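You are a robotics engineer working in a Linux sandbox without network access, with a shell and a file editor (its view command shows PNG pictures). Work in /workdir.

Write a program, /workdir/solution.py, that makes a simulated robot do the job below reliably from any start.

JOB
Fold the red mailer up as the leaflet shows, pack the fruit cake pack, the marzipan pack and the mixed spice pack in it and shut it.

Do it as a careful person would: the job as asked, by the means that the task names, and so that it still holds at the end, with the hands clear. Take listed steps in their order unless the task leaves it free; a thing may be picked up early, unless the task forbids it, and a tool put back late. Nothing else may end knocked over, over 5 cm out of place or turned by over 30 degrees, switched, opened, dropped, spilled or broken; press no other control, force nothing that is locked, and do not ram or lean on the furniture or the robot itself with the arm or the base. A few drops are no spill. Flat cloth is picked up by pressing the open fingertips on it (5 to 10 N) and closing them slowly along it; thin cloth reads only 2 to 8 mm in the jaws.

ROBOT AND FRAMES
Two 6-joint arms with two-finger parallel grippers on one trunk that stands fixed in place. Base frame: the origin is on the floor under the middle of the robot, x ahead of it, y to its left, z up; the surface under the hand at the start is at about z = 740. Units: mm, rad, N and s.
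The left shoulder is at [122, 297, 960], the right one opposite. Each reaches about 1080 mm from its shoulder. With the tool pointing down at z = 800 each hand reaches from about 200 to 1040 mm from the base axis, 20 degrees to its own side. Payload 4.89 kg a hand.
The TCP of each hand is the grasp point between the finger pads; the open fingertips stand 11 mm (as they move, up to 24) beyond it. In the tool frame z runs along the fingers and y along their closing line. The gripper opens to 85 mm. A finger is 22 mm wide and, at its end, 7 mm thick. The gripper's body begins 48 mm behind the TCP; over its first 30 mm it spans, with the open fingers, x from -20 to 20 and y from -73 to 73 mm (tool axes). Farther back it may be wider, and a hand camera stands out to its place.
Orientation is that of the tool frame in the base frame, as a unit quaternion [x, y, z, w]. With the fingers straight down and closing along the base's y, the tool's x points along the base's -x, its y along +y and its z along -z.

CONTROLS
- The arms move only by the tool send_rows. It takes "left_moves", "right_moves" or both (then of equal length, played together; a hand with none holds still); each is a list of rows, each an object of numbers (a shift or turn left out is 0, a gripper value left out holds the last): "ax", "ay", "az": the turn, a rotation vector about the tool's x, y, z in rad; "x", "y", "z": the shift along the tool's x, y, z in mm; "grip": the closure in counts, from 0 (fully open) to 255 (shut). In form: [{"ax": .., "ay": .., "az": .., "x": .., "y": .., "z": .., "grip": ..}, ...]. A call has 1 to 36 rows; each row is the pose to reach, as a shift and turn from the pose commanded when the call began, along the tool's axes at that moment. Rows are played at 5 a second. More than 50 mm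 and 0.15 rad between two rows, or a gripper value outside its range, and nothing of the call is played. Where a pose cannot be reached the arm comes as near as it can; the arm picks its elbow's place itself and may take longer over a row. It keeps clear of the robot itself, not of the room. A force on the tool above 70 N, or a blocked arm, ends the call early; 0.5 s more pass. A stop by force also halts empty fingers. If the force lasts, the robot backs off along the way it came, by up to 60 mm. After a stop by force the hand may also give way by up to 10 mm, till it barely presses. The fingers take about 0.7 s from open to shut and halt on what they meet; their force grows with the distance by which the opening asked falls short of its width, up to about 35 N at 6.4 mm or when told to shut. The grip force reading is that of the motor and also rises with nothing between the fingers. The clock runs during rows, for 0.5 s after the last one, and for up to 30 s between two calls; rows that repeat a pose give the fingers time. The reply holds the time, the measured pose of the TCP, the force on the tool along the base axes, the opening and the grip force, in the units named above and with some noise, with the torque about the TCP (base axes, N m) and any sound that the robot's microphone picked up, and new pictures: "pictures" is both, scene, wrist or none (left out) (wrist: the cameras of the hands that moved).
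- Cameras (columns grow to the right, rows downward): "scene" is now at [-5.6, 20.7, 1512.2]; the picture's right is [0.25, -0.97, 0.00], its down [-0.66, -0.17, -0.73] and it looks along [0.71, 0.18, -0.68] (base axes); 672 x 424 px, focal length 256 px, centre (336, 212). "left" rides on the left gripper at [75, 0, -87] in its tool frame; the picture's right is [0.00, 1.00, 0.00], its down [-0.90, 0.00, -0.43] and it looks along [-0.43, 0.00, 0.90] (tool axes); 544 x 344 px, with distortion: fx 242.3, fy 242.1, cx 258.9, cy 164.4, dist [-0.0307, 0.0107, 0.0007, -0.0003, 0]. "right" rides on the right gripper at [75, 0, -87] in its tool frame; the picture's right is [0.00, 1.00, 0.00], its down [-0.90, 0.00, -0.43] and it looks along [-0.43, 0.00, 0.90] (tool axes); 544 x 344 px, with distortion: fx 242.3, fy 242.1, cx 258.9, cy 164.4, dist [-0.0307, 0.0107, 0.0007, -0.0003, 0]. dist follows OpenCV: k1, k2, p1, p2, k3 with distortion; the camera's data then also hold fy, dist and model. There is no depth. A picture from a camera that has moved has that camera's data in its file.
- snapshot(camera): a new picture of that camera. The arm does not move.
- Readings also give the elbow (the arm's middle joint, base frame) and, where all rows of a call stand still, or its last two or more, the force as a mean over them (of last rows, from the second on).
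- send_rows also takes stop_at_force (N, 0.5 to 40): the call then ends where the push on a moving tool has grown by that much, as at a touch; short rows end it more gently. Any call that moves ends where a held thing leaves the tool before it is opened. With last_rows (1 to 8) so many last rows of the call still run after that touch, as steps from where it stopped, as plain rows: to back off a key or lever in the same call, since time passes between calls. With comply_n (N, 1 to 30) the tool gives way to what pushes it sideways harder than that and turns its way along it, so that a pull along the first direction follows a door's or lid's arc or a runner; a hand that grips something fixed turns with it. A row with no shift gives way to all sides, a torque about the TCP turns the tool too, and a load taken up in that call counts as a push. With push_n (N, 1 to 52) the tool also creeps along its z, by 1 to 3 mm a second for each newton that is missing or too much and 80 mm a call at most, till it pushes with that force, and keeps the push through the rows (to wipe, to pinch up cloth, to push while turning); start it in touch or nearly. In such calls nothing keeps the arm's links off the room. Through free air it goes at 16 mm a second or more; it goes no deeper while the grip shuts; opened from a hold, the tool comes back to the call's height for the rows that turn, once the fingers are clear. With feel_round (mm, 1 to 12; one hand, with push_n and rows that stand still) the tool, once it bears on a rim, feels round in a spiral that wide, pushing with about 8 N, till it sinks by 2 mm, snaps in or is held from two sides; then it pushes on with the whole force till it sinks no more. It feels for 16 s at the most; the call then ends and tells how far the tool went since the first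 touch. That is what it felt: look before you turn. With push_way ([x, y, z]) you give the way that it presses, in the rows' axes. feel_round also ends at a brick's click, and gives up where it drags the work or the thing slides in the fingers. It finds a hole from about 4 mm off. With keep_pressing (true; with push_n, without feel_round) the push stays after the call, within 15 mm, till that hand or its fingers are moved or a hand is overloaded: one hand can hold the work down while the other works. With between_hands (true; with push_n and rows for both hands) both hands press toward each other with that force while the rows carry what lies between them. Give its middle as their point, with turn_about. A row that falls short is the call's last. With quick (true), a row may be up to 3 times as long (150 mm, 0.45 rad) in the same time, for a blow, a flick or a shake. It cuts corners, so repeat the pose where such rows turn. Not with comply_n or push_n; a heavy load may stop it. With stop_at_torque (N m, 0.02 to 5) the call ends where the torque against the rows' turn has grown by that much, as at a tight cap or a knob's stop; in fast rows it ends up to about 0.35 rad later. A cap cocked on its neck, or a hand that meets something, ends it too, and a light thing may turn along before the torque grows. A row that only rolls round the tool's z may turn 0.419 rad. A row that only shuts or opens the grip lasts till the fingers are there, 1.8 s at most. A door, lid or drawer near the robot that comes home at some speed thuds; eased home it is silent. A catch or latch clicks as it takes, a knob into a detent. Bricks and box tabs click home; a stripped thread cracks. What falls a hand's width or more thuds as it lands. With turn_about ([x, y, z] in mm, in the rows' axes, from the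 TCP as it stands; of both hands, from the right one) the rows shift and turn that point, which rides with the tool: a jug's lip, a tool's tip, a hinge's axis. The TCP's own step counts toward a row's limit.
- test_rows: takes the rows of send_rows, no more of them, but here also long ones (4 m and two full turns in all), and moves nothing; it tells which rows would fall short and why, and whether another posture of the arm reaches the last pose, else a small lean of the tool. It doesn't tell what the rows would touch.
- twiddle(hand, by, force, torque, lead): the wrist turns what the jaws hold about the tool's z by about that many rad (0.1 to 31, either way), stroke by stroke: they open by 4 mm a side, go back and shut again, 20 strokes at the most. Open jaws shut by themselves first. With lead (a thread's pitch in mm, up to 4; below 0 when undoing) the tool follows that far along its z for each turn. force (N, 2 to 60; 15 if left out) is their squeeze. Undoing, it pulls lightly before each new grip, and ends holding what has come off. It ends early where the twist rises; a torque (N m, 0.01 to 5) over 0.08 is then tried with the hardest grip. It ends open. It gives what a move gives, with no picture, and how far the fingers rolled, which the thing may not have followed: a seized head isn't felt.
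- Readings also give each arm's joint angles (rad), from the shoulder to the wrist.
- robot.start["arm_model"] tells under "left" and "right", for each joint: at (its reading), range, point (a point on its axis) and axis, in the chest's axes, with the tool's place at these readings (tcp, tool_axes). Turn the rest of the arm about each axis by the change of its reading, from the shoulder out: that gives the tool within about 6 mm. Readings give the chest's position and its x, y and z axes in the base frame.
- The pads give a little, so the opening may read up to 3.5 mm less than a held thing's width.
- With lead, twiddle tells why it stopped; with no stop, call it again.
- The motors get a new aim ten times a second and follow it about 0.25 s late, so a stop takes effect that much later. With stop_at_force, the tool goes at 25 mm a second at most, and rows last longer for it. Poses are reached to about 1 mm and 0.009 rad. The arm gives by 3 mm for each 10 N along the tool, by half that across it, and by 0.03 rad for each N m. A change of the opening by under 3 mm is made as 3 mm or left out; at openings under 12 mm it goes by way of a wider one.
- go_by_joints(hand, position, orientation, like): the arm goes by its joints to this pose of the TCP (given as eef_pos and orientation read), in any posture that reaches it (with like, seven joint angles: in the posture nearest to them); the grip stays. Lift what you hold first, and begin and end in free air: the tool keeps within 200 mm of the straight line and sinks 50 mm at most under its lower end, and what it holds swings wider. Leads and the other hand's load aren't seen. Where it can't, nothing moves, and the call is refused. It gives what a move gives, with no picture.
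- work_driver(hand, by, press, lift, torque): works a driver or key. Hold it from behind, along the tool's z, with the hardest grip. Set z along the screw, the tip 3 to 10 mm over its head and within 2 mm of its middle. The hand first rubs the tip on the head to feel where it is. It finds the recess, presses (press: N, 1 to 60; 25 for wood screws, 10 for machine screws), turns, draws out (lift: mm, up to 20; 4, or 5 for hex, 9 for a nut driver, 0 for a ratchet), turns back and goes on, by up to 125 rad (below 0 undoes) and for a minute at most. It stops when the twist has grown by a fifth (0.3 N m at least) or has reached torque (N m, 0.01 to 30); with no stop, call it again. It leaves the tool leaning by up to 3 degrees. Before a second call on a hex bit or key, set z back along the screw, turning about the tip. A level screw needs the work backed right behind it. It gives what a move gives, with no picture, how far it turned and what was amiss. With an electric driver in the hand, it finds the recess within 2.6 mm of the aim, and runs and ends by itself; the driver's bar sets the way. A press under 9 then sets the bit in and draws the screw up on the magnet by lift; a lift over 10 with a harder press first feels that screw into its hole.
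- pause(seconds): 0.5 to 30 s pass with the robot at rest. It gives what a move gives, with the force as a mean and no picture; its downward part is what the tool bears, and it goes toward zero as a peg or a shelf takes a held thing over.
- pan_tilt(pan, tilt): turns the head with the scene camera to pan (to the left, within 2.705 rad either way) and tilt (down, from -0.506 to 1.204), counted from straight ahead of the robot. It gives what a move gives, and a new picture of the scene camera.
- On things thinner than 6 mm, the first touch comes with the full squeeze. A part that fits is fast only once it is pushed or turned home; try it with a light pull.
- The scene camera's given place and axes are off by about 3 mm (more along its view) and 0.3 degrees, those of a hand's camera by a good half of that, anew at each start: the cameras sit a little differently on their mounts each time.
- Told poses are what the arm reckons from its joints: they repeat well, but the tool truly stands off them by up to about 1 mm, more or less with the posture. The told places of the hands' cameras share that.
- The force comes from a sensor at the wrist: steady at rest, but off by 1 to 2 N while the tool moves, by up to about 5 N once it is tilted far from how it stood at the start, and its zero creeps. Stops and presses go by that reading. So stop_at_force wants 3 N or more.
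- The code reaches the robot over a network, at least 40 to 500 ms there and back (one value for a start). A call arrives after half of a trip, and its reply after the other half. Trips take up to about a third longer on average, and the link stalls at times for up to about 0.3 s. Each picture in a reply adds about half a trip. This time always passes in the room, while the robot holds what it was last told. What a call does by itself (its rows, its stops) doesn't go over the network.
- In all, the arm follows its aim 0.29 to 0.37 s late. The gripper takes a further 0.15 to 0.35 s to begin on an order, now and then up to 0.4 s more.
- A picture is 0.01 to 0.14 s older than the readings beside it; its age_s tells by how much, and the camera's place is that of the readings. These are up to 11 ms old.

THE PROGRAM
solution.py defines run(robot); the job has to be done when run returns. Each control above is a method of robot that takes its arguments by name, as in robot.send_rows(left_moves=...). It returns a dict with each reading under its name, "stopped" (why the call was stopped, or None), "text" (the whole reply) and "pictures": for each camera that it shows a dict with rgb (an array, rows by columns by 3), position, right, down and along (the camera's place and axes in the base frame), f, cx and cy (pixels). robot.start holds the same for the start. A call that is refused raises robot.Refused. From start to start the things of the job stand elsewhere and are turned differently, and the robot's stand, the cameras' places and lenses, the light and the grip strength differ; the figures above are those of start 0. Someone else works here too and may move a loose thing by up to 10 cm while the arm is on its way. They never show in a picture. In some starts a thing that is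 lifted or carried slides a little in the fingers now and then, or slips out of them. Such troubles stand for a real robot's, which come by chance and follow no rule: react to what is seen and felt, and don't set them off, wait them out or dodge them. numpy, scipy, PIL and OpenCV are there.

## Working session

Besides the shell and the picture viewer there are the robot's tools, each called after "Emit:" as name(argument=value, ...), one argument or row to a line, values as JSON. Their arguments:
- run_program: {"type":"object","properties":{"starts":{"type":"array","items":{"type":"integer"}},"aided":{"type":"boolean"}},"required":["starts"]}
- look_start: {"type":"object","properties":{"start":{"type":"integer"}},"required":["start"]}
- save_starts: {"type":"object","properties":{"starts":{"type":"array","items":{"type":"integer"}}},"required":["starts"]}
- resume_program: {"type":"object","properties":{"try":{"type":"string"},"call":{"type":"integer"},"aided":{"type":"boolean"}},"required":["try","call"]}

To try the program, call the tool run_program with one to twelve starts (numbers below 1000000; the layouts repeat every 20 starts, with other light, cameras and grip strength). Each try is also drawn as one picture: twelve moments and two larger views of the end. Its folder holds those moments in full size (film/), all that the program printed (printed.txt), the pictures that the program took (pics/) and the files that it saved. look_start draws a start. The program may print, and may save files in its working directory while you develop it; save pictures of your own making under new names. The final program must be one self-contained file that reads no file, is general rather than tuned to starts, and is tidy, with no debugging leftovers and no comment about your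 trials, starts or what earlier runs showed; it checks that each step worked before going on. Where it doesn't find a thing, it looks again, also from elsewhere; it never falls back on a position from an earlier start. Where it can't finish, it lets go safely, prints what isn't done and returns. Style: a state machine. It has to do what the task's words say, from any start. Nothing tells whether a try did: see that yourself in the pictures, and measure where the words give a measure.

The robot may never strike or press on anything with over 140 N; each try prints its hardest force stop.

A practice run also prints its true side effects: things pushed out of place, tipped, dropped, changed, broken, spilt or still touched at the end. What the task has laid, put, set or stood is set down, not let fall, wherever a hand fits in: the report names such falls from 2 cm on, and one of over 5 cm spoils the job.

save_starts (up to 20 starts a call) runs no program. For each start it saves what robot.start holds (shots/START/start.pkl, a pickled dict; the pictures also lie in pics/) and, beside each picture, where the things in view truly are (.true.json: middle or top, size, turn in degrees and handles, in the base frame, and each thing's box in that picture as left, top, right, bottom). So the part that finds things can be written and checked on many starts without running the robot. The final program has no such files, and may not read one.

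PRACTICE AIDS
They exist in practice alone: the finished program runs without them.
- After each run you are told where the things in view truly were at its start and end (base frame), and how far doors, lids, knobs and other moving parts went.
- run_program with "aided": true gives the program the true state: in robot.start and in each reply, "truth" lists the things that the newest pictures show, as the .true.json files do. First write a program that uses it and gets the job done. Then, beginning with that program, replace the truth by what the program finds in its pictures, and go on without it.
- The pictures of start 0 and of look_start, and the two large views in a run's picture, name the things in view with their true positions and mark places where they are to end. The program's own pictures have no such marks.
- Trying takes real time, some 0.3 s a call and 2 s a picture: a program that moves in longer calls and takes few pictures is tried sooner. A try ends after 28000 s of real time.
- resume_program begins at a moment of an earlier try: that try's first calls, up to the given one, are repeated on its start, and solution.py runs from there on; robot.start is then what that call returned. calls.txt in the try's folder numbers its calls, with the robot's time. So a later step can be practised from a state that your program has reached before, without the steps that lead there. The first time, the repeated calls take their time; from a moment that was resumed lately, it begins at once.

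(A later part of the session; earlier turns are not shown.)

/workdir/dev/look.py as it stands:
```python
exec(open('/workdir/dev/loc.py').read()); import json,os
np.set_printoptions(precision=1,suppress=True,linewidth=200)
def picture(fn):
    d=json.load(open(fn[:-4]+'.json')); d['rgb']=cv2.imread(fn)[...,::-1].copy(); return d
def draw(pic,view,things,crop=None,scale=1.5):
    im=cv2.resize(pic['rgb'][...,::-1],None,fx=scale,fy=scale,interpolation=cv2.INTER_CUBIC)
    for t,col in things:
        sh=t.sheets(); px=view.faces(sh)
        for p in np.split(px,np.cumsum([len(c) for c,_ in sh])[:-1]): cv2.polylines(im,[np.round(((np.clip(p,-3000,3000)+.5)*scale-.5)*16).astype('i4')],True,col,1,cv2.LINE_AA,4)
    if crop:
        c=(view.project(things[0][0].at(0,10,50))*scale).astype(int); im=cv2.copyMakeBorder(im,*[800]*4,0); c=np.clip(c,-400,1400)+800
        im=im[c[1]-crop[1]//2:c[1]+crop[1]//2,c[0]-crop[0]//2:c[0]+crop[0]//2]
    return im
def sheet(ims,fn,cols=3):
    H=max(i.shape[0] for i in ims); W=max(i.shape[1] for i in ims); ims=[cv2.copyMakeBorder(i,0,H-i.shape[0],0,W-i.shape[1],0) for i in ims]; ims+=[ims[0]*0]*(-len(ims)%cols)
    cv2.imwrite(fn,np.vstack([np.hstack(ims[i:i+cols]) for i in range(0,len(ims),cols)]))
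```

```bash
cd /workdir; f=runs/050_start4/trace.txt; n=$(grep -n '== pack' $f | head -1 | cut -d: -f1); tail -n +$n $f | cut -c1-220 | head -90
```

```text
== pack after call 266
267 823s take/make_way R17 w85 z261    
268 829s take/look L22 pics w62 z109    
   pack spice (array([ 1.9, -2.8]), np.float64(-0.4)) 
269 830s stow/take L3 w62 z36    
270 832s stow/take L4 w62 z4    
271 835s stow/take L6 w36/7.3 z4  spic(685 512 750 8)  
272 836s stow/take L3 w36/7.3 z40  spic(684 512 786 8)  
273 841s pack/stow L18 w36/7.2 z82  spic(721 97 828 10)  
274 842s stow/set_down L2 w36/7.5 z34  spic(720 96 780 10)  
275 844s stow/set_down L6 w36/7.0 z7  spic(721 96 753 10)  
276 846s stow/set_down L4 w41 z7    
277 848s stow/set_down L4 w41 z76    
278 849s pack/overlook L1 w41 z76    
279 853s overlook/look L18 pics w85 z170    
   fit True [ 1.9 -0.2] -0.2 {'lid': (-36, -27), 'tuck': (72, 64)} 0.1s 
   inside spice (array([-2.6, -3.5]), np.float64(0.1)) [ 24.  -10.5]
280 858s pack/nudge L16 w0/27.0 z33    
281 860s pack/nudge L6 w0/26.7 z18    ['row 6 (left hand): force on tool changed by as much as was asked']
282 861s pack/nudge L3 w0/26.8 z83    
283 862s pack/overlook L1 w0/26.8 z84    
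284 866s overlook/look L17 pics w85 z170    
   fit True [1.7 0.1] -0.1 {} 0.1s 
   inside spice (array([-2.9, -3.1]), np.float64(-0.6)) [ 23.7 -11.1]
285 870s pack/nudge L16 w0/28.0 z34    
286 872s pack/nudge L6 w0/27.6 z18    ['row 6 (left hand): force on tool changed by as much as was asked']
287 874s pack/nudge L3 w0/28.4 z84    
288 875s pack/overlook L1 w0/28.5 z83    
289 879s overlook/look L17 pics w85 z170    
   fit True [1.8 0.2] 0.2 {} 0.1s 
   inside spice (array([-2.8, -3.6]), np.float64(-0.0)) [ 24.1 -11.3]
290 883s pack/nudge L16 w0/29.4 z34    
291 885s pack/nudge L6 w0/30.1 z18    ['row 6 (left hand): force on tool changed by as much as was asked']
292 887s pack/nudge L3 w0/29.9 z84    
== pack after call 292
293 890s take/make_way L13 w0/29.8 z261    
294 895s take/look R16 pics w60 z110    
   pack marzipan (array([-2.5,  1.4]), np.float64(0.5)) 
295 896s stow/take R3 w60 z37    
296 898s stow/take R4 w60 z5    
297 901s stow/take R6 w34/5.1 z5  marz(876 -177 749 -163)  
298 902s stow/take R3 w32 z41    
299 903s pack/stow R24 w32 z41    ['row 1 (right hand): held thing left tool']
!! pack Setback('stopped in row 1 (right hand): the held thing left the tool; the commanded pose is now the measured one')
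300 904s withdraw/release R4 w60 z43    
301 906s withdraw/release R3 w60 z143    
302 911s observe/look LR21 pics w85 z280    
   fit True [-0.9  5.4] -0.1 {} 0.1s 
   pack cake (array([3.7, 7.3]), np.float64(-0.9)) 
   pack marzipan (array([ 6.2, -3.4]), np.float64(-2.1)) 
== pack after call 302
303 916s take/make_way L18 w85 z260    
304 922s take/look R22 pics w60 z110    
   pack marzipan (array([-2. ,  1.4]), np.float64(-0.4)) 
305 923s stow/take R3 w60 z38    
306 925s stow/take R4 w60 z6    
307 928s stow/take R6 w34/8.3 z6  marz(875 -175 749 -163)  
308 930s stow/take R3 w31 z41    ['row 3 (right hand): held thing left tool']
!! pack Setback('stopped in row 3 (right hand): the held thing left the tool; the commanded pose is now the measured one')
309 931s withdraw/release R4 w60 z43    
310 932s withdraw/release R3 w60 z143    
311 938s observe/look LR21 pics w85 z280    
   fit True [-0.9  5.6] -0.1 {} 0.1s 
   pack cake (array([4. , 7.3]), np.float64(-0.9)) 
   pack marzipan (array([ 4.7, -2.8]), np.float64(-1.7)) 
== pack after call 311
312 943s take/make_way L18 w85 z260    
313 948s take/look R22 pics w60 z110    
   pack marzipan (array([-2.7,  1.5]), np.float64(-0.1)) 
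314 950s stow/take R3 w60 z36    
315 952s stow/take R4 w60 z5    
316 955s stow/take R6 w34/8.2 z5  marz(873 -173 749 -162)  
317 956s stow/take R3 w34/8.8 z41  marz(873 -173 785 -162)  
318 962s pack/stow R24 w34/8.2 z82  marz(726 137 826 -79)  
319 963s stow/set_down R2 w34/7.9 z34  marz(726 137 778 -79)  
320 964s stow/set_down R6 w34/8.3 z27  marz(726 137 771 -79 3)  ['row 4 (right hand): force on tool changed by as much as was asked']
!! pack Setback('something is under the marzipan pack')
321 966s recover/withdraw R2 w34/8.5 z95  marz(727 137 839 -79 3)  
322 969s withdraw/put R14 w34/8.4 z75  spic(868 -116 759 -49 5) marz(872 -173 819 -162 3) mail(890 -106 747 -139 5) Rwing=67  
323 970s put/set_down R2 w34/6.6 z32  spic(876 -125 756 -52 3) marz(878 -171 791 -162 34) mail(902 -118 744 -144 3) lid=-30  
324 972s put/set_down R6 w34/6.7 z31  spic(874 -126 755 -51 2) marz(878 -171 790 -162 37) mail(901 -121 743 -143 2) Rwing=70  ['row 3 (right hand): force on tool changed by as much as was asked']
325 973s recover/withdraw R2 w34/6.9 z95  spic(874 -128 753 -51) marz(878 -171 854 -162 37) mail(901 -123 741 -143) Rwing=72 lid=-29 tuck=64  
326 974s withdraw/put R3 w34/7.3 z76  marz(878 -172 835 -162 37)  
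327 976s put/set_down R2 w34/6.7 z33  marz(878 -172 792 -162 37)  
328 977s put/set_down R6 w34/6.8 z25  spic(871 -125 756 -52 2) marz(878 -171 784 -162 37) mail(902 -125 744 -144 2) lid=-31  ['row 4 (right hand): force on tool changed by as much as was asked']
329 978s recover/withdraw R2 w34/6.5 z96  spic(871 -127 753 -52) marz(878 -172 855 -162 37) mail(902 -127 741 -143) lid=-29  
330 980s withdraw/put R3 w34/7.2 z76  marz(878 -171 835 -162 36)  
331 981s put/set_down R2 w34/6.6 z32  marz(878 -171 791 -162 36)  
332 982s put/set_down R6 w34/6.9 z26  marz(878 -171 785 -162 36)  ['row 4 (right hand): force on tool changed by as much as was asked']
333 983s recover/withdraw R2 w34/6.7 z95  marz(878 -171 854 -162 36)  
```

```bash
cd /workdir; f=runs/050_start8/trace.txt; n=$(grep -n '== pack' $f | head -1 | cut -d: -f1); tail -n +$n $f | cut -c1-200 | head -60; echo; echo =========11; f=runs/050_start11/trace.txt; grep -n '!!\|pack \|==' $f | cut -c1-150 | tail -42
```

```text
== pack after call 270
271 905s take/make_way L18 w85 z260    
272 910s take/look R17 pics w62 z111    
   pack spice (array([-1. ,  0.7]), np.float64(0.3)) 
273 911s stow/take R3 w62 z38    
274 914s stow/take R4 w62 z6    
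275 917s stow/take R6 w36/4.9 z6    
276 918s stow/take R3 w36/5.4 z42  spic(509 -170 786 -52)  
277 923s pack/stow R18 w36/5.1 z83  spic(635 158 827 11)  
278 924s stow/set_down R2 w36/4.6 z34  spic(635 158 778 11)  
279 926s stow/set_down R6 w36/5.2 z9  spic(635 158 753 11)  
280 928s stow/set_down R4 w42 z8    
281 930s stow/set_down R4 w42 z76    
282 931s pack/overlook R1 w42 z76    
283 936s overlook/look R18 pics w85 z171    
   fit True [ 3.8 -0.4] 0.4 {'lid': (-30, -25), 'tuck': (73, 64), 'Rwing': (94, 88)} 0.1s 
   inside spice (array([-1. , -3.5]), np.float64(0.6)) [ 24.1 -10.3]
284 940s pack/nudge R16 w0/18.7 z35    
285 942s pack/nudge R6 w0/18.8 z17    ['row 6 (right hand): force on tool changed by as much as was asked']
286 944s pack/nudge R3 w0/18.9 z83    
287 945s pack/overlook R1 w0/18.7 z83    
288 950s overlook/look R17 pics w85 z170    
   fit True [ 3.9 -0.4] 0.2 {'tuck': (70, 64)} 0.1s 
   inside spice (array([-1., -3.]), np.float64(0.3)) [ 23.6 -10.1]
289 954s pack/nudge R16 w0/19.3 z34    
290 956s pack/nudge R6 w0/19.3 z17    ['row 6 (right hand): force on tool changed by as much as was asked']
291 958s pack/nudge R3 w0/19.3 z83    
292 959s pack/overlook R1 w0/19.2 z83    
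293 963s overlook/look R17 pics w85 z170    
   fit True [ 3.7 -0.7] 0.2 {'tuck': (70, 64)} 0.1s 
   inside spice (array([-1.1, -3.1]), np.float64(0.6)) [23.8 -9.9]
294 968s pack/nudge R16 w0/13.7 z34    
295 970s pack/nudge R6 w0/13.4 z17    ['row 6 (right hand): force on tool changed by as much as was asked']
296 972s pack/nudge R3 w0/13.2 z83    
== pack after call 296
297 978s take/look R25 pics w60 z109    
   pack marzipan (array([-0.1, -3.3]), np.float64(0.4)) 
298 979s stow/take R3 w60 z37    
299 982s stow/take R4 w60 z5    
300 984s stow/take R6 w34/5.5 z5  marz(379 -73 749 123)  
301 986s stow/take R3 w34/5.2 z40  marz(379 -73 785 123)  
302 987s pack/stow R1 w34/5.5 z41  marz(384 -102 785 123)  
303 992s pack/stow R20 w34/6.0 z82  marz(635 195 826 101)  
304 993s stow/set_down R2 w34/5.4 z34  marz(636 195 778 101)  
305 995s stow/set_down R6 w34/5.8 z27  marz(635 196 771 101 6)  ['row 4 (right hand): force on tool changed by as much as was asked']
!! pack Setback('something is under the marzipan pack')
306 996s recover/withdraw R2 w34/5.2 z96  marz(636 196 840 101 6)  
307 1000s withdraw/put R13 w34/5.2 z75  marz(380 -73 820 123 6)  
308 1001s put/set_down R2 w34/5.4 z32  marz(380 -73 776 123 6)  
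309 1003s put/set_down R6 w34/6.1 z6  marz(380 -73 751 123 3)  
310 1005s put/set_down R4 w39 z5  marz(380 -73 749 123)  
311 1007s put/set_down R4 w39 z73    
312 1009s withdraw/release R4 w61 z75    
313 1010s withdraw/release R3 w61 z176    
314 1016s observe/look LR23 w85 z275    
315 1019s observe/look LR9 pics w85 z280    
   fit True [0.7 1.2] 0.2 {} 0.1s 
   pack cake (array([ 2.1, -3.9]), np.float64(0.6)) 
   pack marzipan (array([ 0.6, -2.1]), np.float64(-0.4)) 
== pack after call 315

=========11
359:   pack cake None 
360:   pack marzipan (array([3.3, 4.1]), np.float64(-0.0)) 
361:   pack spice (array([2.1, 1.7]), np.float64(10.5)) 
362:== lid_flaps after call 265
363:== pack after call 265
366:   pack spice (array([ 0.6, -0.4]), np.float64(-0.8)) 
388:== pack after call 284
390:   pack marzipan (array([-0.7, -0.9]), np.float64(-0.6)) 
412:== pack after call 302
415:   pack cake None 
417:   pack cake (array([-0.6, -1.8]), np.float64(-0.5)) 
418:!! pack Setback('the fruit cake pack was not where it had been')
421:   pack cake None 
422:== pack after call 306
425:   pack cake None 
427:   pack cake (array([-0.6, -1.9]), np.float64(-0.8)) 
428:!! pack Setback('the fruit cake pack was not where it had been')
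431:   pack cake None 
432:== pack after call 310
435:   pack cake None 
437:   pack cake (array([-0.3, -1.8]), np.float64(-0.5)) 
438:!! pack Setback('the fruit cake pack was not where it had been')
441:   pack cake None 
442:== pack after call 314
445:   pack cake None 
447:   pack cake (array([-0.6, -1.9]), np.float64(-0.6)) 
448:!! pack Setback('the fruit cake pack was not where it had been')
451:   pack cake None 
452:== pack after call 318
455:   pack cake None 
457:   pack cake (array([-0.5, -1.7]), np.float64(-0.3)) 
458:!! pack Setback('the fruit cake pack was not where it had been')
461:   pack cake None 
462:== pack after call 322
465:   pack cake None 
467:   pack cake (array([-0.5, -1.9]), np.float64(-0.5)) 
468:!! pack Setback('the fruit cake pack was not where it had been')
471:   pack cake None 
472:== pack after call 326
475:   pack cake None 
477:   pack cake (array([-0.5, -1.8]), np.float64(-0.5)) 
478:!! pack Setback('the fruit cake pack was not where it had been')
```

```bash
cd /workdir; grep -h '!!' runs/050_*/trace.txt | cut -c1-130 | sort | uniq -c | sort -rn; for s in 1 2 6 10 13 15 17 18 19; do echo "-- $s"; grep -h 'inside\|nudge.*row' runs/050_start$s/trace.txt | cut -c1-120; done; cat dev/v4.py dev/v5.py dev/rr.py
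```

```text
      7 !! pack Setback('the fruit cake pack was not where it had been')
      7 !! pack Setback('something is under the marzipan pack')
      1 !! pack Setback('stopped in row 3 (right hand): the held thing left the tool; the commanded pose is now the measured one')
      1 !! pack Setback('stopped in row 1 (right hand): the held thing left the tool; the commanded pose is now the measured one')
      1 !! clear_table Setback('the mixed spice pack is not in the fingers')
      1 !! clear_table Setback('the marzipan pack is not in the fingers')
      1 !! clear_table Setback('stopped in row 3 (left hand): the held thing left the tool; the commanded pose is now the measured one')
      1 !! back_wall Setback('stopped in row 10 (left hand): the held thing left the tool; the commanded pose is now the measured one')
-- 1
   inside spice (array([-0.8, -1.4]), np.float64(-2.3)) [ 23.7 -13.3]
   inside spice (array([-1.3, -2.6]), np.float64(-3.9)) [ 59.4 -14. ]
   inside marzipan (array([-0.3, -1.3]), np.float64(0.3)) [-14.6   1.1]
   inside marzipan (array([ 0.7, -1.3]), np.float64(0.3)) [-14.7  30.9]
   inside cake (array([-1.5, -1.3]), np.float64(-0.0)) [-22.7 -16.6]
-- 2
   inside spice (array([2.9, 1. ]), np.float64(-1.8)) [ 24.7 -14.9]
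   inside spice (array([2.7, 1.4]), np.float64(-1.1)) [ 54.4 -14. ]
   inside marzipan (array([-1.6,  0.9]), np.float64(0.3)) [-15.7   3.2]
   inside marzipan (array([-0.9,  1.6]), np.float64(0.3)) [-16.6  29.5]
   inside cake (array([3.1, 1.8]), np.float64(-0.2)) [-20.3 -17.4]
-- 6
   inside spice (array([-3.9, -3. ]), np.float64(-4.1)) [ 25.6 -12.3]
   inside spice (array([-3.2, -6.6]), np.float64(0.5)) [ 61.6 -12.2]
   inside marzipan (array([-3.1, -2.3]), np.float64(0.7)) [-14.6  -2.1]
   inside marzipan (array([-2.8, -2.7]), np.float64(0.3)) [-14.7  27.8]
   inside marzipan (array([-2.8, -2.7]), np.float64(0.3)) [-14.5  27.6]
   inside cake (array([-3.2, -2.9]), np.float64(-0.3)) [-22.7 -17.7]
-- 10
   inside spice (array([ 0.3, -0.5]), np.float64(0.9)) [ 22.4 -13.2]
   inside spice (array([ 0.7, -2. ]), np.float64(0.6)) [ 58.3 -13.6]
   inside marzipan (array([ 0.1, -0.2]), np.float64(-0.0)) [-12.7   2. ]
   inside marzipan (array([ 0.1, -0.1]), np.float64(-0.3)) [-13.1  32.3]
   inside cake (array([-0.7, -0.3]), np.float64(-0.4)) [-23.6 -15.5]
-- 13
   inside spice (array([-0.5, -0.9]), np.float64(1.7)) [ 21.6 -13.9]
   inside spice (array([-0.4, -0.5]), np.float64(-1.0)) [ 55.9 -13.6]
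   inside marzipan (array([ 0.5, -0.6]), np.float64(-0.2)) [-10.5  -0.2]
   inside marzipan (array([1.3, 0.7]), np.float64(-0.2)) [-11.6  33.4]
   inside cake (array([-0.9,  0.1]), np.float64(-0.3)) [-21.1 -13.9]
-- 15
   inside spice (array([ 1.1, -1.1]), np.float64(0.3)) [ 21.6 -11.7]
   inside spice (array([ 1.1, -1.4]), np.float64(-1.0)) [ 58.2 -11.5]
   inside marzipan (array([1.7, 0. ]), np.float64(-1.4)) [-15.    1.3]
   inside marzipan (array([2.3, 0.2]), np.float64(0.4)) [-15.   33.2]
   inside cake (array([ 2.9, -0.2]), np.float64(2.1)) [ -6.2 -11.8]
-- 17
   inside spice (array([-1.3, -2.6]), np.float64(-1.2)) [ 25.3 -16. ]
   inside spice (array([-0.7, -4.6]), np.float64(0.3)) [ 59.7 -16.4]
   inside marzipan (array([1.1, 2.8]), np.float64(0.3)) [-12.9  -1.8]
   inside marzipan (array([2.3, 2.4]), np.float64(-0.0)) [-12.7  31.9]
   inside cake (array([-0.5, -2.5]), np.float64(0.0)) [-23.6 -13.3]
-- 18
   inside spice (array([-0.8,  0.2]), np.float64(0.4)) [ 20.9 -11.9]
   inside spice (array([-0.4, -0.7]), np.float64(-0.1)) [ 56.6 -13. ]
   inside marzipan (array([0.2, 0.9]), np.float64(-2.1)) [-12.3   2.1]
   inside marzipan (array([1.4, 1.1]), np.float64(-0.1)) [-9.7 33.5]
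   inside cake (array([-1.7,  3.6]), np.float64(-0.2)) [-20.9 -17.2]
-- 19
   inside spice (array([-2.4,  0.2]), np.float64(0.8)) [ 25.5 -13.6]
   inside spice (array([-2.1, -0.3]), np.float64(0.2)) [ 57.2 -14.1]
   inside marzipan (array([1.4, 0.9]), np.float64(-0.3)) [-16.4   0.5]
   inside marzipan (array([1.7, 0.8]), np.float64(0.1)) [-13.9  31.8]
   inside cake (array([0.6, 1.1]), np.float64(0.2)) [-25.5 -13.4]
exec(open('/workdir/dev/v3.py').read().split("if __name__")[0])
runs=[os.path.basename(d) for a in sys.argv[1:] for d in sorted(glob.glob(f'/workdir/runs/{a}*'))]; E={}; bad=[]
for run,n,tag,fs,P,m in cases(runs):
    if tag not in('take/look','overlook/look','search/look') and not(tag=='observe/look' and n<4): continue
    pics=[picture(f) for f in fs]; views=[View(p) for p in pics]
    for name,t in P.items():
        if tag=='take/look' and (np.linalg.norm((t.foot-views[0].position)[:2])>120): continue
        if (tag=='overlook/look')!=(t.foot[2]>742): continue
        if tag=='search/look' and not any(np.all(v.project(t.foot)>30)&np.all(v.project(t.foot)<(510,230)) for v in views): continue
        if tag=='overlook/look': box=Mailer((*m[:2],740),m[3]); p=find_pack(views,name,footprint(box.corners()[:1])>0,743)
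        else: p=find_pack(views,name,distance_to(t.foot)<170)
        e=(np.linalg.norm(p.foot[:2]-t.foot[:2]),abs(wrap(p.yaw-t.yaw,180))) if p else (99,99)
        E.setdefault((tag,name),[]).append(e)
        if e[0]>(5 if tag in('take/look','overlook/look') else 12) or e[1]>6: bad.append((run,n,tag,name,np.round(e)))
for k,v in sorted(E.items()): v=np.array(v); ok=v[:,0]<99; print(k,len(v),'miss',(~ok).sum(),ok.any() and ('mean',v[ok].mean(0),'max',v[ok].max(0)))
for b in bad[:25]: print(*b)
exec(open('/workdir/dev/rr.py').read())
K={'c':CAKE,'m':MARZIPAN,'s':SPICE}; ims=[]
for a in sys.argv[1:]:
    run,n,cam,k=a.split(','); name=K[k]; n=int(n)
    f=[x for x in looks(run)[n] if cam in x][0]; p=picture(f); v=View(p); t=[x for kk,x in truths(run)[n].items() if kk[0]==k and kk!='mail'][0]
    t=Pack(name,vec(*t[:3])-UP*PACK_SIZES[name][2]/2,t[3]); c=v.project(t.foot+UP*10).astype(int)
    lay=dict(p); lay['rgb']=(np.dstack([v.layers['red']*.5,v.layers[name],v.layers['robot']*.7])*255).astype('u1')
    for q in(p,lay):
        im=cv2.copyMakeBorder(draw(q,v,[(t,(255,255,0))] if q is lay else [],scale=2),*[200]*4,0); ims.append(im[c[1]*2+200-130:c[1]*2+330,c[0]*2+200-130:c[0]*2+330])
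sheet(ims,'m.png',4)
"""Replay helpers for runs made with dev/dbg.py."""
import sys,glob,json,os,re,pickle,zlib,time
for _f in sorted(glob.glob('/workdir/src/*.py')): exec(compile(open(_f).read(),_f,'exec'))
_l=open('/workdir/dev/look.py').read().split('\n',1)[1]; exec(_l)
def looks(run):
    """call number -> list of picture files"""
    d=f'/workdir/runs/{run}'; G={}
    for f in sorted(glob.glob(d+'/pics/*.png')): G.setdefault(int(os.path.basename(f).split('_')[0]),[]).append(f)
    L=open(d+'/trace.txt').read().split('\n'); calls=[0]
    for a,b in zip(L,L[1:]):
        if a[:1].isdigit() and (' pics' in a or b.startswith('   ') and not any(' pics' in x for x in L[:6])): calls.append(int(a.split()[0]))
    ks=sorted(G)
    if len(ks)==len(calls)-1: calls=calls[1:]
    assert len(ks)==len(calls),(run,len(ks),len(calls))
    return {c:G[k] for c,k in zip(calls,ks)}
def truths(run):
    """call number -> poses of packs and mailer as the trace has them"""
    out={}; now={}
    for l in open(f'/workdir/runs/{run}/trace.txt'):
        if l[:1].isdigit():
            for k,v in re.findall(r'(cake|marz|spic|mail)\(([-\d ]+)\)',l): now[k]=[float(x) for x in v.split()]
            out[int(l.split()[0])]=dict(now)
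    return out
def fit(run,n):
    c,y,f,springy,exp,T,fresh=pickle.load(open(f'/workdir/runs/{run}/fit_{n}.pkl','rb')); m=T['red mailer']
    true=Mailer(vec(*m['centre'][:2],740),m['yaw'],{k[11:]:t['now'] for k,t in T.items() if 'now' in t and 'mailer' in k})
    packs={k:Pack(k,vec(*T[k]['centre'])-UP*PACK_SIZES[k][2]/2,T[k]['yaw']) for k in PACK_SIZES if k in T}
    return Mailer(c,y,f),springy,exp,true,packs,fresh
```

```bash
cd /workdir; python3 dev/v4.py 050; sed -n 412,418p runs/050_start11/trace.txt | cut -c1-150; python3 dev/v5.py 050_start11,304,left,c 050_start11,305,left,c; grep -n 'cake' runs/050_start15/trace.txt | tail -12 | cut -c1-200; sed -n 262,270p runs/050_start8/trace.txt | cut -c1-100 >/dev/null
```

```text
('observe/look', 'fruit cake pack') 12 miss 0 ('mean', array([3.5, 0.8]), 'max', array([6.6, 2.1]))
('observe/look', 'marzipan pack') 12 miss 0 ('mean', array([3.5, 0.9]), 'max', array([6.4, 2.3]))
('observe/look', 'mixed spice pack') 12 miss 0 ('mean', array([4.5, 3.6]), 'max', array([10.8,  7.6]))
('overlook/look', 'fruit cake pack') 9 miss 0 ('mean', array([2.4, 0.4]), 'max', array([4.3, 2.1]))
('overlook/look', 'marzipan pack') 30 miss 0 ('mean', array([2.2, 0.4]), 'max', array([7.5, 2.1]))
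('overlook/look', 'mixed spice pack') 56 miss 0 ('mean', array([2.7, 0.9]), 'max', array([8.3, 4.1]))
('search/look', 'fruit cake pack') 7 miss 0 ('mean', array([1.9, 0.5]), 'max', array([2. , 0.8]))
('take/look', 'fruit cake pack') 23 miss 9 ('mean', array([2.8, 0.2]), 'max', array([6.3, 0.5]))
('take/look', 'marzipan pack') 37 miss 3 ('mean', array([2.3, 0.4]), 'max', array([4.3, 0.9]))
('take/look', 'mixed spice pack') 28 miss 1 ('mean', array([2.1, 0.3]), 'max', array([5.1, 0.9]))
050_start1 1 observe/look mixed spice pack [4. 8.]
050_start10 3 take/look mixed spice pack [99 99]
050_start11 1 observe/look mixed spice pack [6. 6.]
050_start11 29 take/look marzipan pack [99 99]
050_start11 304 take/look fruit cake pack [99 99]
050_start11 308 take/look fruit cake pack [99 99]
050_start11 312 take/look fruit cake pack [99 99]
050_start11 316 take/look fruit cake pack [99 99]
050_start11 320 take/look fruit cake pack [99 99]
050_start11 324 take/look fruit cake pack [99 99]
050_start11 328 take/look fruit cake pack [99 99]
050_start13 3 take/look fruit cake pack [6. 0.]
050_start15 276 take/look fruit cake pack [99 99]
050_start17 286 overlook/look mixed spice pack [5. 1.]
050_start18 240 take/look marzipan pack [99 99]
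050_start2 240 take/look mixed spice pack [5. 0.]
050_start2 289 overlook/look marzipan pack [8. 1.]
050_start2 289 overlook/look mixed spice pack [6. 1.]
050_start4 1 observe/look mixed spice pack [5. 7.]
050_start6 252 overlook/look mixed spice pack [7. 1.]
050_start6 253 take/look fruit cake pack [99 99]
050_start6 264 overlook/look mixed spice pack [7. 0.]
050_start6 270 overlook/look mixed spice pack [6. 1.]
050_start6 276 overlook/look mixed spice pack [6. 3.]
050_start6 292 overlook/look mixed spice pack [8. 2.]
== pack after call 302
303 980s take/make_way R16 w85 z262    
304 985s take/look L16 pics w70 z110    
   pack cake None 
305 989s search/look L12 pics w85 z280    
   pack cake (array([-0.6, -1.8]), np.float64(-0.5)) 
!! pack Setback('the fruit cake pack was not where it had been')
267:   pack cake None 
291:   pack cake (array([ 2. , -1.6]), np.float64(0.1)) 
311:   pack cake (array([ 1.1, -2.2]), np.float64(1.0)) 
366:   pack cake (array([-8.9, 13.7]), np.float64(-0.1)) 
370:280 830s stow/take R3 w44/4.8 z53  cake(374 -1 791 -53)  
371:281 832s pack/stow R5 w44/5.7 z54  cake(401 -139 791 -53)  
372:282 837s pack/stow R20 w44/5.0 z94  cake(653 168 831 -78)  
373:283 838s stow/set_down R2 w44/5.3 z45  cake(654 168 783 -78)  
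374:284 840s stow/set_down R6 w44/5.3 z28  spic(669 104 753 -170) cake(654 167 770 -78 13)  ['row 6 (right hand): force on tool changed by as much as was asked']
375:285 842s stow/set_down R4 w49 z28  cake(654 167 768 -78 13)  
380:   inside cake (array([ 2.9, -0.2]), np.float64(2.1)) [ -6.2 -11.8]
392:297 883s shut/close_lid L8 w29/3.5 z84 r[-4,-10,35] cake(654 169 768 -78 13) tuck=105 lid=68  
```

View /workdir/m.png

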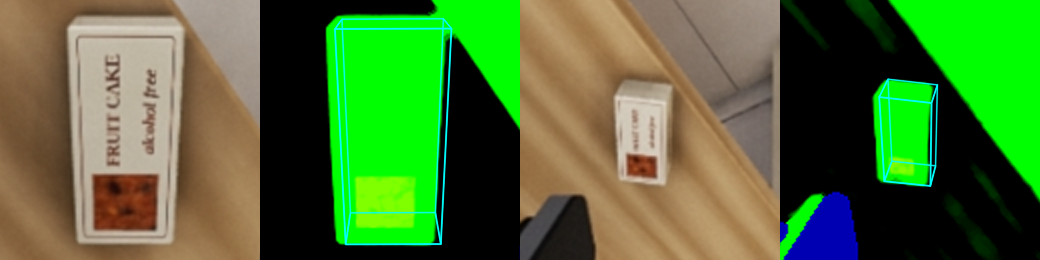

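```bash
cd /workdir; sed -n 355,400p runs/050_start15/trace.txt | cut -c1-200
```

```text
   inside marzipan (array([1.7, 0. ]), np.float64(-1.4)) [-15.    1.3]
270 808s pack/nudge R16 w26 z34    
271 810s pack/nudge R6 w26 z8    
272 813s pack/nudge R8 w26 z8  marz(697 184 752 101)  
273 814s pack/nudge R3 w26 z74    
274 815s pack/overlook R1 w26 z74    
275 819s overlook/look R18 pics w85 z169    
   fit True [2.6 3.2] 0.2 {'lid': (-53, -26), 'tuck': (90, 64), 'Rwing': (95, 90)} 0.1s WRONG
   inside marzipan (array([2.3, 0.2]), np.float64(0.4)) [-15.   33.2]
== pack after call 275
276 823s take/look R14 pics w70 z111    
   pack cake (array([-8.9, 13.7]), np.float64(-0.1)) 
277 824s stow/take R2 w70 z49    
278 826s stow/take R4 w70 z18    
279 829s stow/take R6 w44/4.5 z18    
280 830s stow/take R3 w44/4.8 z53  cake(374 -1 791 -53)  
281 832s pack/stow R5 w44/5.7 z54  cake(401 -139 791 -53)  
282 837s pack/stow R20 w44/5.0 z94  cake(653 168 831 -78)  
283 838s stow/set_down R2 w44/5.3 z45  cake(654 168 783 -78)  
284 840s stow/set_down R6 w44/5.3 z28  spic(669 104 753 -170) cake(654 167 770 -78 13)  ['row 6 (right hand): force on tool changed by as much as was asked']
285 842s stow/set_down R4 w49 z28  cake(654 167 768 -78 13)  
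286 844s stow/set_down R3 w49 z88    
287 844s pack/overlook R1 w49 z88    
288 846s overlook/look R6 pics w85 z170    
   fit True [2.6 3.2] 0.1 {'lid': (-47, -26), 'tuck': (87, 64), 'Rwing': (95, 90)} 0.1s WRONG
   inside cake (array([ 2.9, -0.2]), np.float64(2.1)) [ -6.2 -11.8]
== pack after call 288
289 852s observe/look LR23 w85 z277    
290 854s observe/look LR7 pics w85 z280 l[-2,-4,-2]   
   fit True [-0.7  1.8] 0.3 {'tuck': (121, 64)} 0.2s WRONG
== shut after call 290
291 861s shut/steady R21 w0/17.1 z188    
292 863s shut/steady R8 w0/16.9 z64    
293 864s steady/bear_down R2 p38 w0/11.2 z58 r[-3,-5,11]   
294 871s shut/close_lid L23 w80 z262 r[-6,-12,34] mail(667 165 741 -79)  
295 872s shut/close_lid L4 w80 z195 r[-6,-12,35]   
296 881s shut/close_lid L36 w40/1.2 z113 r[-4,-11,36] spic(669 106 753 -170) marz(697 186 752 102) tuck=90 lid=48 back=91  
297 883s shut/close_lid L8 w29/3.5 z84 r[-4,-10,35] cake(654 169 768 -78 13) tuck=105 lid=68  
298 886s shut/close_lid L9 w50 z59 r[-4,-11,36] tuck=91 lid=89  
299 890s shut/close_lid pause  r[-3,-10,35] mail(667 167 741 -79)  
300 891s shut/close_lid L2 w50 z108 r[-3,-10,35]   
301 892s shut/let_go R2 w0/17.3 z75    
302 893s shut/let_go R3 w0/16.9 z193    
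303 897s shut/press_lid L5 w0/13.9 z139    
304 899s shut/press_lid L9 w0/14.2 z68    
305 904s shut/press_lid L21 p16 w0/11.1 z57 l[-4,0,17] lid=92 tuck=88  
```

```bash
cd /workdir; for d in runs/050_*; do echo -n "$(basename $d) pushes:"; grep 'roll_side' $d/trace.txt | awk '/p52/{printf " |%s", substr($4,1,1)} /click/{printf " click(%s)", ($5 ~ /p52/ ? "p" : "deep")} END{print ""}'; done; grep -n 'wing=1[0-9][0-9]' runs/050_start17/trace.txt | cut -c1-160;  grep -n 'wing=1[0-9][0-9]' runs/050_start18/trace.txt | cut -c1-160; grep -h WRONG runs/050_*/trace.txt | cut -c1-140 | head -40; grep -h 'calls' runs/050_*/printed.txt | tr '\n' ' '; cat runs/050_start1/printed.txt | tail -5
```

```text
050_start1 pushes: |R click(deep) |L click(p)
050_start10 pushes: |R |R click(deep) |L click(p)
050_start11 pushes: |R click(deep) |L click(p)
050_start13 pushes: |R |R |R |R click(deep) |L click(p)
050_start15 pushes: |R click(p) |L click(p)
050_start17 pushes: |R |R click(deep) |L click(p)
050_start18 pushes: |R click(deep) |L click(p)
050_start19 pushes: |R |R click(deep) |L click(p)
050_start2 pushes: |R |R click(deep) |L click(p)
050_start4 pushes: |R |R |R |R |R click(p) |L click(p)
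050_start6 pushes: |R click(deep) |L click(p)
050_start8 pushes: |R |R click(p) |R |L click(p)
244:189 591s swing_wing/fork R24 w6 z131 l[-9,2,32] Rwing=105  
249:194 608s lid_flaps/squeeze_wing R11 w15/4.0 z119 l[-7,1,31] Rwing=162 lid=-17  
250:195 612s lid_flaps/squeeze_wing pause  l[-6,1,32] Rwing=153 lid=-19  
268:208 655s swing_wing/fork L24 w6 z130 r[-7,-5,30] Lwing=109  
273:213 670s lid_flaps/squeeze_wing L11 w21 z119 l[1,3,-4] r[-6,-5,32] Lwing=154  
252:191 587s swing_wing/fork R24 w6 z131 l[-5,0,32] Rwing=110  
257:196 603s lid_flaps/squeeze_wing R11 w21 z119 l[-6,1,32] Rwing=155  
276:210 649s swing_wing/fork L24 w6 z130 r[-6,-4,30] Lwing=104  
281:215 664s lid_flaps/squeeze_wing L11 w19/1.2 z119 r[-5,-4,31] Lwing=155  
   fit True [1.5 2.7] 0.1 {'lid': (-38, -27), 'tuck': (79, 65), 'Rwing': (96, 89)} 0.1s WRONG
   fit True [1.7 2.6] -1.0 {'lid': (-40, -27), 'tuck': (78, 65)} 0.1s WRONG
   fit True [-0.7  1.7] -0.4 {'lid': (-36, -27), 'tuck': (77, 65), 'Rwing': (103, 89)} 0.1s WRONG
   fit True [-0.9  1.9] -0.5 {'lid': (-38, -27), 'tuck': (78, 65), 'Rwing': (110, 89)} 0.1s WRONG
   fit True [-1.   1.6] -0.5 {'lid': (-41, -27), 'tuck': (81, 65), 'Rwing': (123, 89)} 0.1s WRONG
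   fit True [-0.9  2.1] 0.6 {'lid': (-31, -24), 'tuck': (75, 59), 'Rwing': (82, 90), 'Lwing': (98, 89)} 0.1s WRONG
   fit True [0.2 0.9] -0.5 {'lid': (131, 92), 'tuck?': (74, 88)} 0.3s WRONG
   fit True [-0.8 -0.4] 0.6 {'Lfe': (45, -13)} 0.2s WRONG
   fit True [1.3 3.1] 0.2 {'lid': (-45, -26), 'tuck': (86, 64)} 0.1s WRONG
   fit True [1.7 2.9] 0.1 {'lid': (-46, -26), 'tuck': (88, 64)} 0.1s WRONG
   fit True [1.6 3.1] 0.2 {'lid': (-51, -26), 'tuck': (91, 64)} 0.1s WRONG
   fit True [2.6 3.2] 0.2 {'lid': (-53, -26), 'tuck': (90, 64), 'Rwing': (95, 90)} 0.1s WRONG
   fit True [2.6 3.2] 0.1 {'lid': (-47, -26), 'tuck': (87, 64), 'Rwing': (95, 90)} 0.1s WRONG
   fit True [-0.7  1.8] 0.3 {'tuck': (121, 64)} 0.2s WRONG
   fit True [-0.4  0.4] 0.4 {'lid': (129, 92), 'tuck?': (78, 88), 'Rwing': (94, 90), 'Lwing': (94, 89)} 0.3s WRONG
   fit True [0.8 1.2] 0.6 {'lid': (-38, -26), 'tuck': (78, 64), 'Lwing': (97, 89)} 0.1s WRONG
   fit True [1.  1.1] 0.6 {'lid': (-42, -26), 'tuck': (81, 64)} 0.1s WRONG
   fit True [0.8 1.3] 0.1 {'lid': (-34, -26), 'tuck': (78, 64)} 0.1s WRONG
   fit True [0.9 1.3] 0.2 {'lid': (-34, -26), 'tuck': (79, 64), 'Rwing': (98, 90)} 0.1s WRONG
   fit True [-2.1 -0.2] 0.3 {'lid': (-35, -26), 'tuck': (77, 64)} 0.1s WRONG
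   fit True [-4.4  1.1] 0.4 {'lid': (-47, -26), 'tuck': (91, 64)} 0.1s WRONG
   fit True [-1.8  1.1] 0.3 {'tuck': (119, 64)} 0.2s WRONG
   fit True [-1.5  0.1] 0.4 {'lid': (130, 92), 'Rwing': (94, 90), 'Lwing': (95, 90)} 0.2s WRONG
   fit True [-0.7  0.4] -0.4 {'lid': (-31, -20), 'tuck': (76, 61)} 0.1s WRONG
   fit True [-0.4  0.7] -0.7 {'lid': (-34, -20), 'tuck': (80, 61)} 0.1s WRONG
   fit True [-0.3  2.1] -0.2 {'lid': (-38, -20), 'tuck': (80, 61)} 0.1s WRONG
   fit True [-1.6  2.5] 0.1 {'lid': (-35, -20), 'tuck': (78, 61)} 0.1s WRONG
   fit True [1.2 0.8] -0.1 {'lid': (131, 92), 'Rwing': (95, 89), 'Lwing': (95, 90)} 0.2s WRONG
   fit True [ 0.1 -0.7] 0.0 {'lid': (-38, -26), 'tuck': (79, 64), 'Rwing': (97, 89)} 0.1s WRONG
   fit True [0.2 0.1] -0.3 {'lid': (-37, -26), 'tuck': (77, 64)} 0.1s WRONG
   fit True [-2.2  5.7] 0.1 {'lid': (-40, -26), 'tuck': (77, 64)} 0.1s WRONG
   fit True [-4.3 -4.3] 0.4 {'Rfe': (-6, -12), 'Rbe?': (0, -5), 'Lbe': (0, -5)} 0.2s WRONG
   fit True [ 1.2 -1.8] -0.3 {'lid': (-35, -27), 'tuck': (78, 65), 'Lwing': (101, 89)} 0.1s WRONG
   fit True [ 1.5 -1.9] -0.4 {'lid': (-45, -27), 'tuck': (85, 65), 'Lwing': (112, 89)} 0.1s WRONG
   fit True [ 1.9 -1.8] -0.4 {'lid': (-52, -27), 'tuck': (87, 65), 'Lwing': (133, 89)} 0.1s WRONG
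   fit True [ 1.9 -2.8] -0.3 {'lid': (-47, -27), 'tuck': (85, 65), 'Lwing': (157, 89)} 0.1s WRONG
   fit True [ 1.6 -2.6] -0.3 {'lid': (-49, -27), 'tuck': (86, 65), 'Lwing': (174, 89)} 0.1s WRONG
   fit True [ 1.6 -1.8] -0.1 {'lid': (-63, -27), 'tuck': (88, 65), 'Rwing': (83, 88), 'Lwing': (183, 89)} 0.1s WRONG
   fit True [1.6 3.4] -0.4 {'Lwing': (173, 89)} 0.2s WRONG
   fit True [2.3 2.4] -0.1 {'tuck?': (82, 88), 'Lwing': (174, 89)} 0.2s WRONG
calls 331 time 1051.1 calls 320 time 964.4 calls 329 time 1106.7 calls 349 time 1140.1 calls 309 time 918.5 calls 306 time 945.0 calls 311 time 942.3 calls 301 time 998.7 calls 309 time 1020.2 calls 364 time 1025.0 calls 312 time 980.0 calls 410 time 1274.4 Setback in folding the back wall: stopped in row 10 (left hand): the held thing left the tool; the commanded pose is now the measured one
The mailer is folded, packed and shut.
calls 331 time 1051.1
```

```bash
cd /workdir; grep -B9 -A22 '!! back_wall' runs/050_start1/trace.txt | cut -c1-190; grep -B6 '!! clear_table' runs/050_*/trace.txt | cut -c10-170
```

```text
== move_to_spot after call 73
== back_wall after call 73
74 261s crease_back_wall/take_front_wall L22 w56 z70    
75 264s crease_back_wall/take_front_wall L2 w56 z18    
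76 267s crease_back_wall/take_front_wall L5 w3/20.8 z18  mail(694 132 742 165) front=90  
77 273s crease_back_wall/hold R24 w0/20.3 z122    
78 276s crease_back_wall/hold R6 w0/21.3 z16    
79 278s hold/bear_down R2 p30 w0/16.0 z11 r[-1,1,14]   
80 280s back_wall/crease_back_wall L13 w0/19.1 z115 r[-6,-1,31] mail(694 132 744 165 2) back=2 lid=2 front=85  ['row 10 (left hand): held thing left tool']
!! back_wall Setback('stopped in row 10 (left hand): the held thing left the tool; the commanded pose is now the measured one')
81 283s withdraw/release L4 w0/19.4 z117 r[-6,0,30]   
82 284s withdraw/release L3 w0/19.3 z214 r[-5,0,30]   
83 286s withdraw/release R4 w0/16.2 z11 r[-2,1,26]   
84 288s withdraw/release R2 w0/20.3 z86  mail(694 130 744 165 2)  
85 295s observe/look LR26 w85 z276    
86 296s observe/look LR4 pics w85 z279    
   fit True [-1.6 -1.9] -0.3 {} 0.2s 
   pack cake (array([-0.3,  1.2]), np.float64(-3.0)) 
   pack marzipan (array([-0.4, -0.2]), np.float64(-0.3)) 
   pack spice (array([-1.1,  0.8]), np.float64(7.0)) 
== back_wall after call 86
87 304s crease_back_wall/take_front_wall L23 w56 z69    
88 307s crease_back_wall/take_front_wall L2 w56 z18    
89 309s crease_back_wall/take_front_wall L5 w3/21.2 z18  mail(695 132 744 165 2) front=88  
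90 316s crease_back_wall/hold R24 w0/20.7 z122    
91 318s crease_back_wall/hold R6 w0/21.3 z15    
92 320s hold/bear_down R2 p30 w0/15.7 z11 r[-1,0,16]   
93 323s back_wall/crease_back_wall L13 w3/21.1 z133 r[-3,0,30] mail(680 81 804 165 85) front=35 back=81 lid=4  
94 328s back_wall/crease_back_wall pause  r[-3,-1,30]   
95 330s back_wall/crease_back_wall L5 w3/21.1 z106 l[-1,-4,-5] r[-3,-1,30] mail(689 111 789 165 51) front=56 back=49 lid=2  
96 331s crease_back_wall/let_go R2 w0/20.9 z32    
97 332s crease_back_wall/let_go R3 w0/20.6 z115  mail(689 111 791 165 50) front=58 back=47  
start10/trace.txt-16 55s take/look L7 pics w62 z108    
start10/trace.txt-   pack spice (array([-0.8,  0.1]), np.float64(0.1)) 
start10/trace.txt-17 57s park/take L3 w62 z37  spic(679 1 750 -81)  
start10/trace.txt-18 59s park/take L4 w62 z5  spic(689 -36 750 -75)  
start10/trace.txt-19 61s park/take L6 w33 z5    
start10/trace.txt-20 63s park/take L4 w62 z5    
start10/trace.txt:!! clear_table Setback('the mixed spice pack is not in the fingers')

start13/trace.txt-3 19s take/look L20 pics w70 z110    
start13/trace.txt-   pack cake (array([1.7, 6. ]), np.float64(-0.2)) 
start13/trace.txt-4 20s park/take L2 w70 z44    
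start13/trace.txt-5 23s park/take L4 w70 z11    
start13/trace.txt-6 26s park/take L6 w44/7.7 z11    
start13/trace.txt-7 28s park/take L3 w41 z48  cake(1033 552 755 63)  ['row 3 (left hand): held thing left tool']
start13/trace.txt:!! clear_table Setback('stopped in row 3 (left hand): the held thing left the tool; the commanded pose is now the measured one')

start8/trace.txt-15 60s take/look L23 pics w60 z110    
start8/trace.txt-   pack marzipan (array([-0.6,  1. ]), np.float64(0.2)) 
start8/trace.txt-16 62s park/take L3 w60 z37  marz(631 97 749 147)  
start8/trace.txt-17 64s park/take L4 w60 z5  marz(619 135 749 139)  
start8/trace.txt-18 67s park/take L6 w31 z5    
start8/trace.txt-19 69s park/take L4 w60 z5    
start8/trace.txt:!! clear_table Setback('the marzipan pack is not in the fingers')
```

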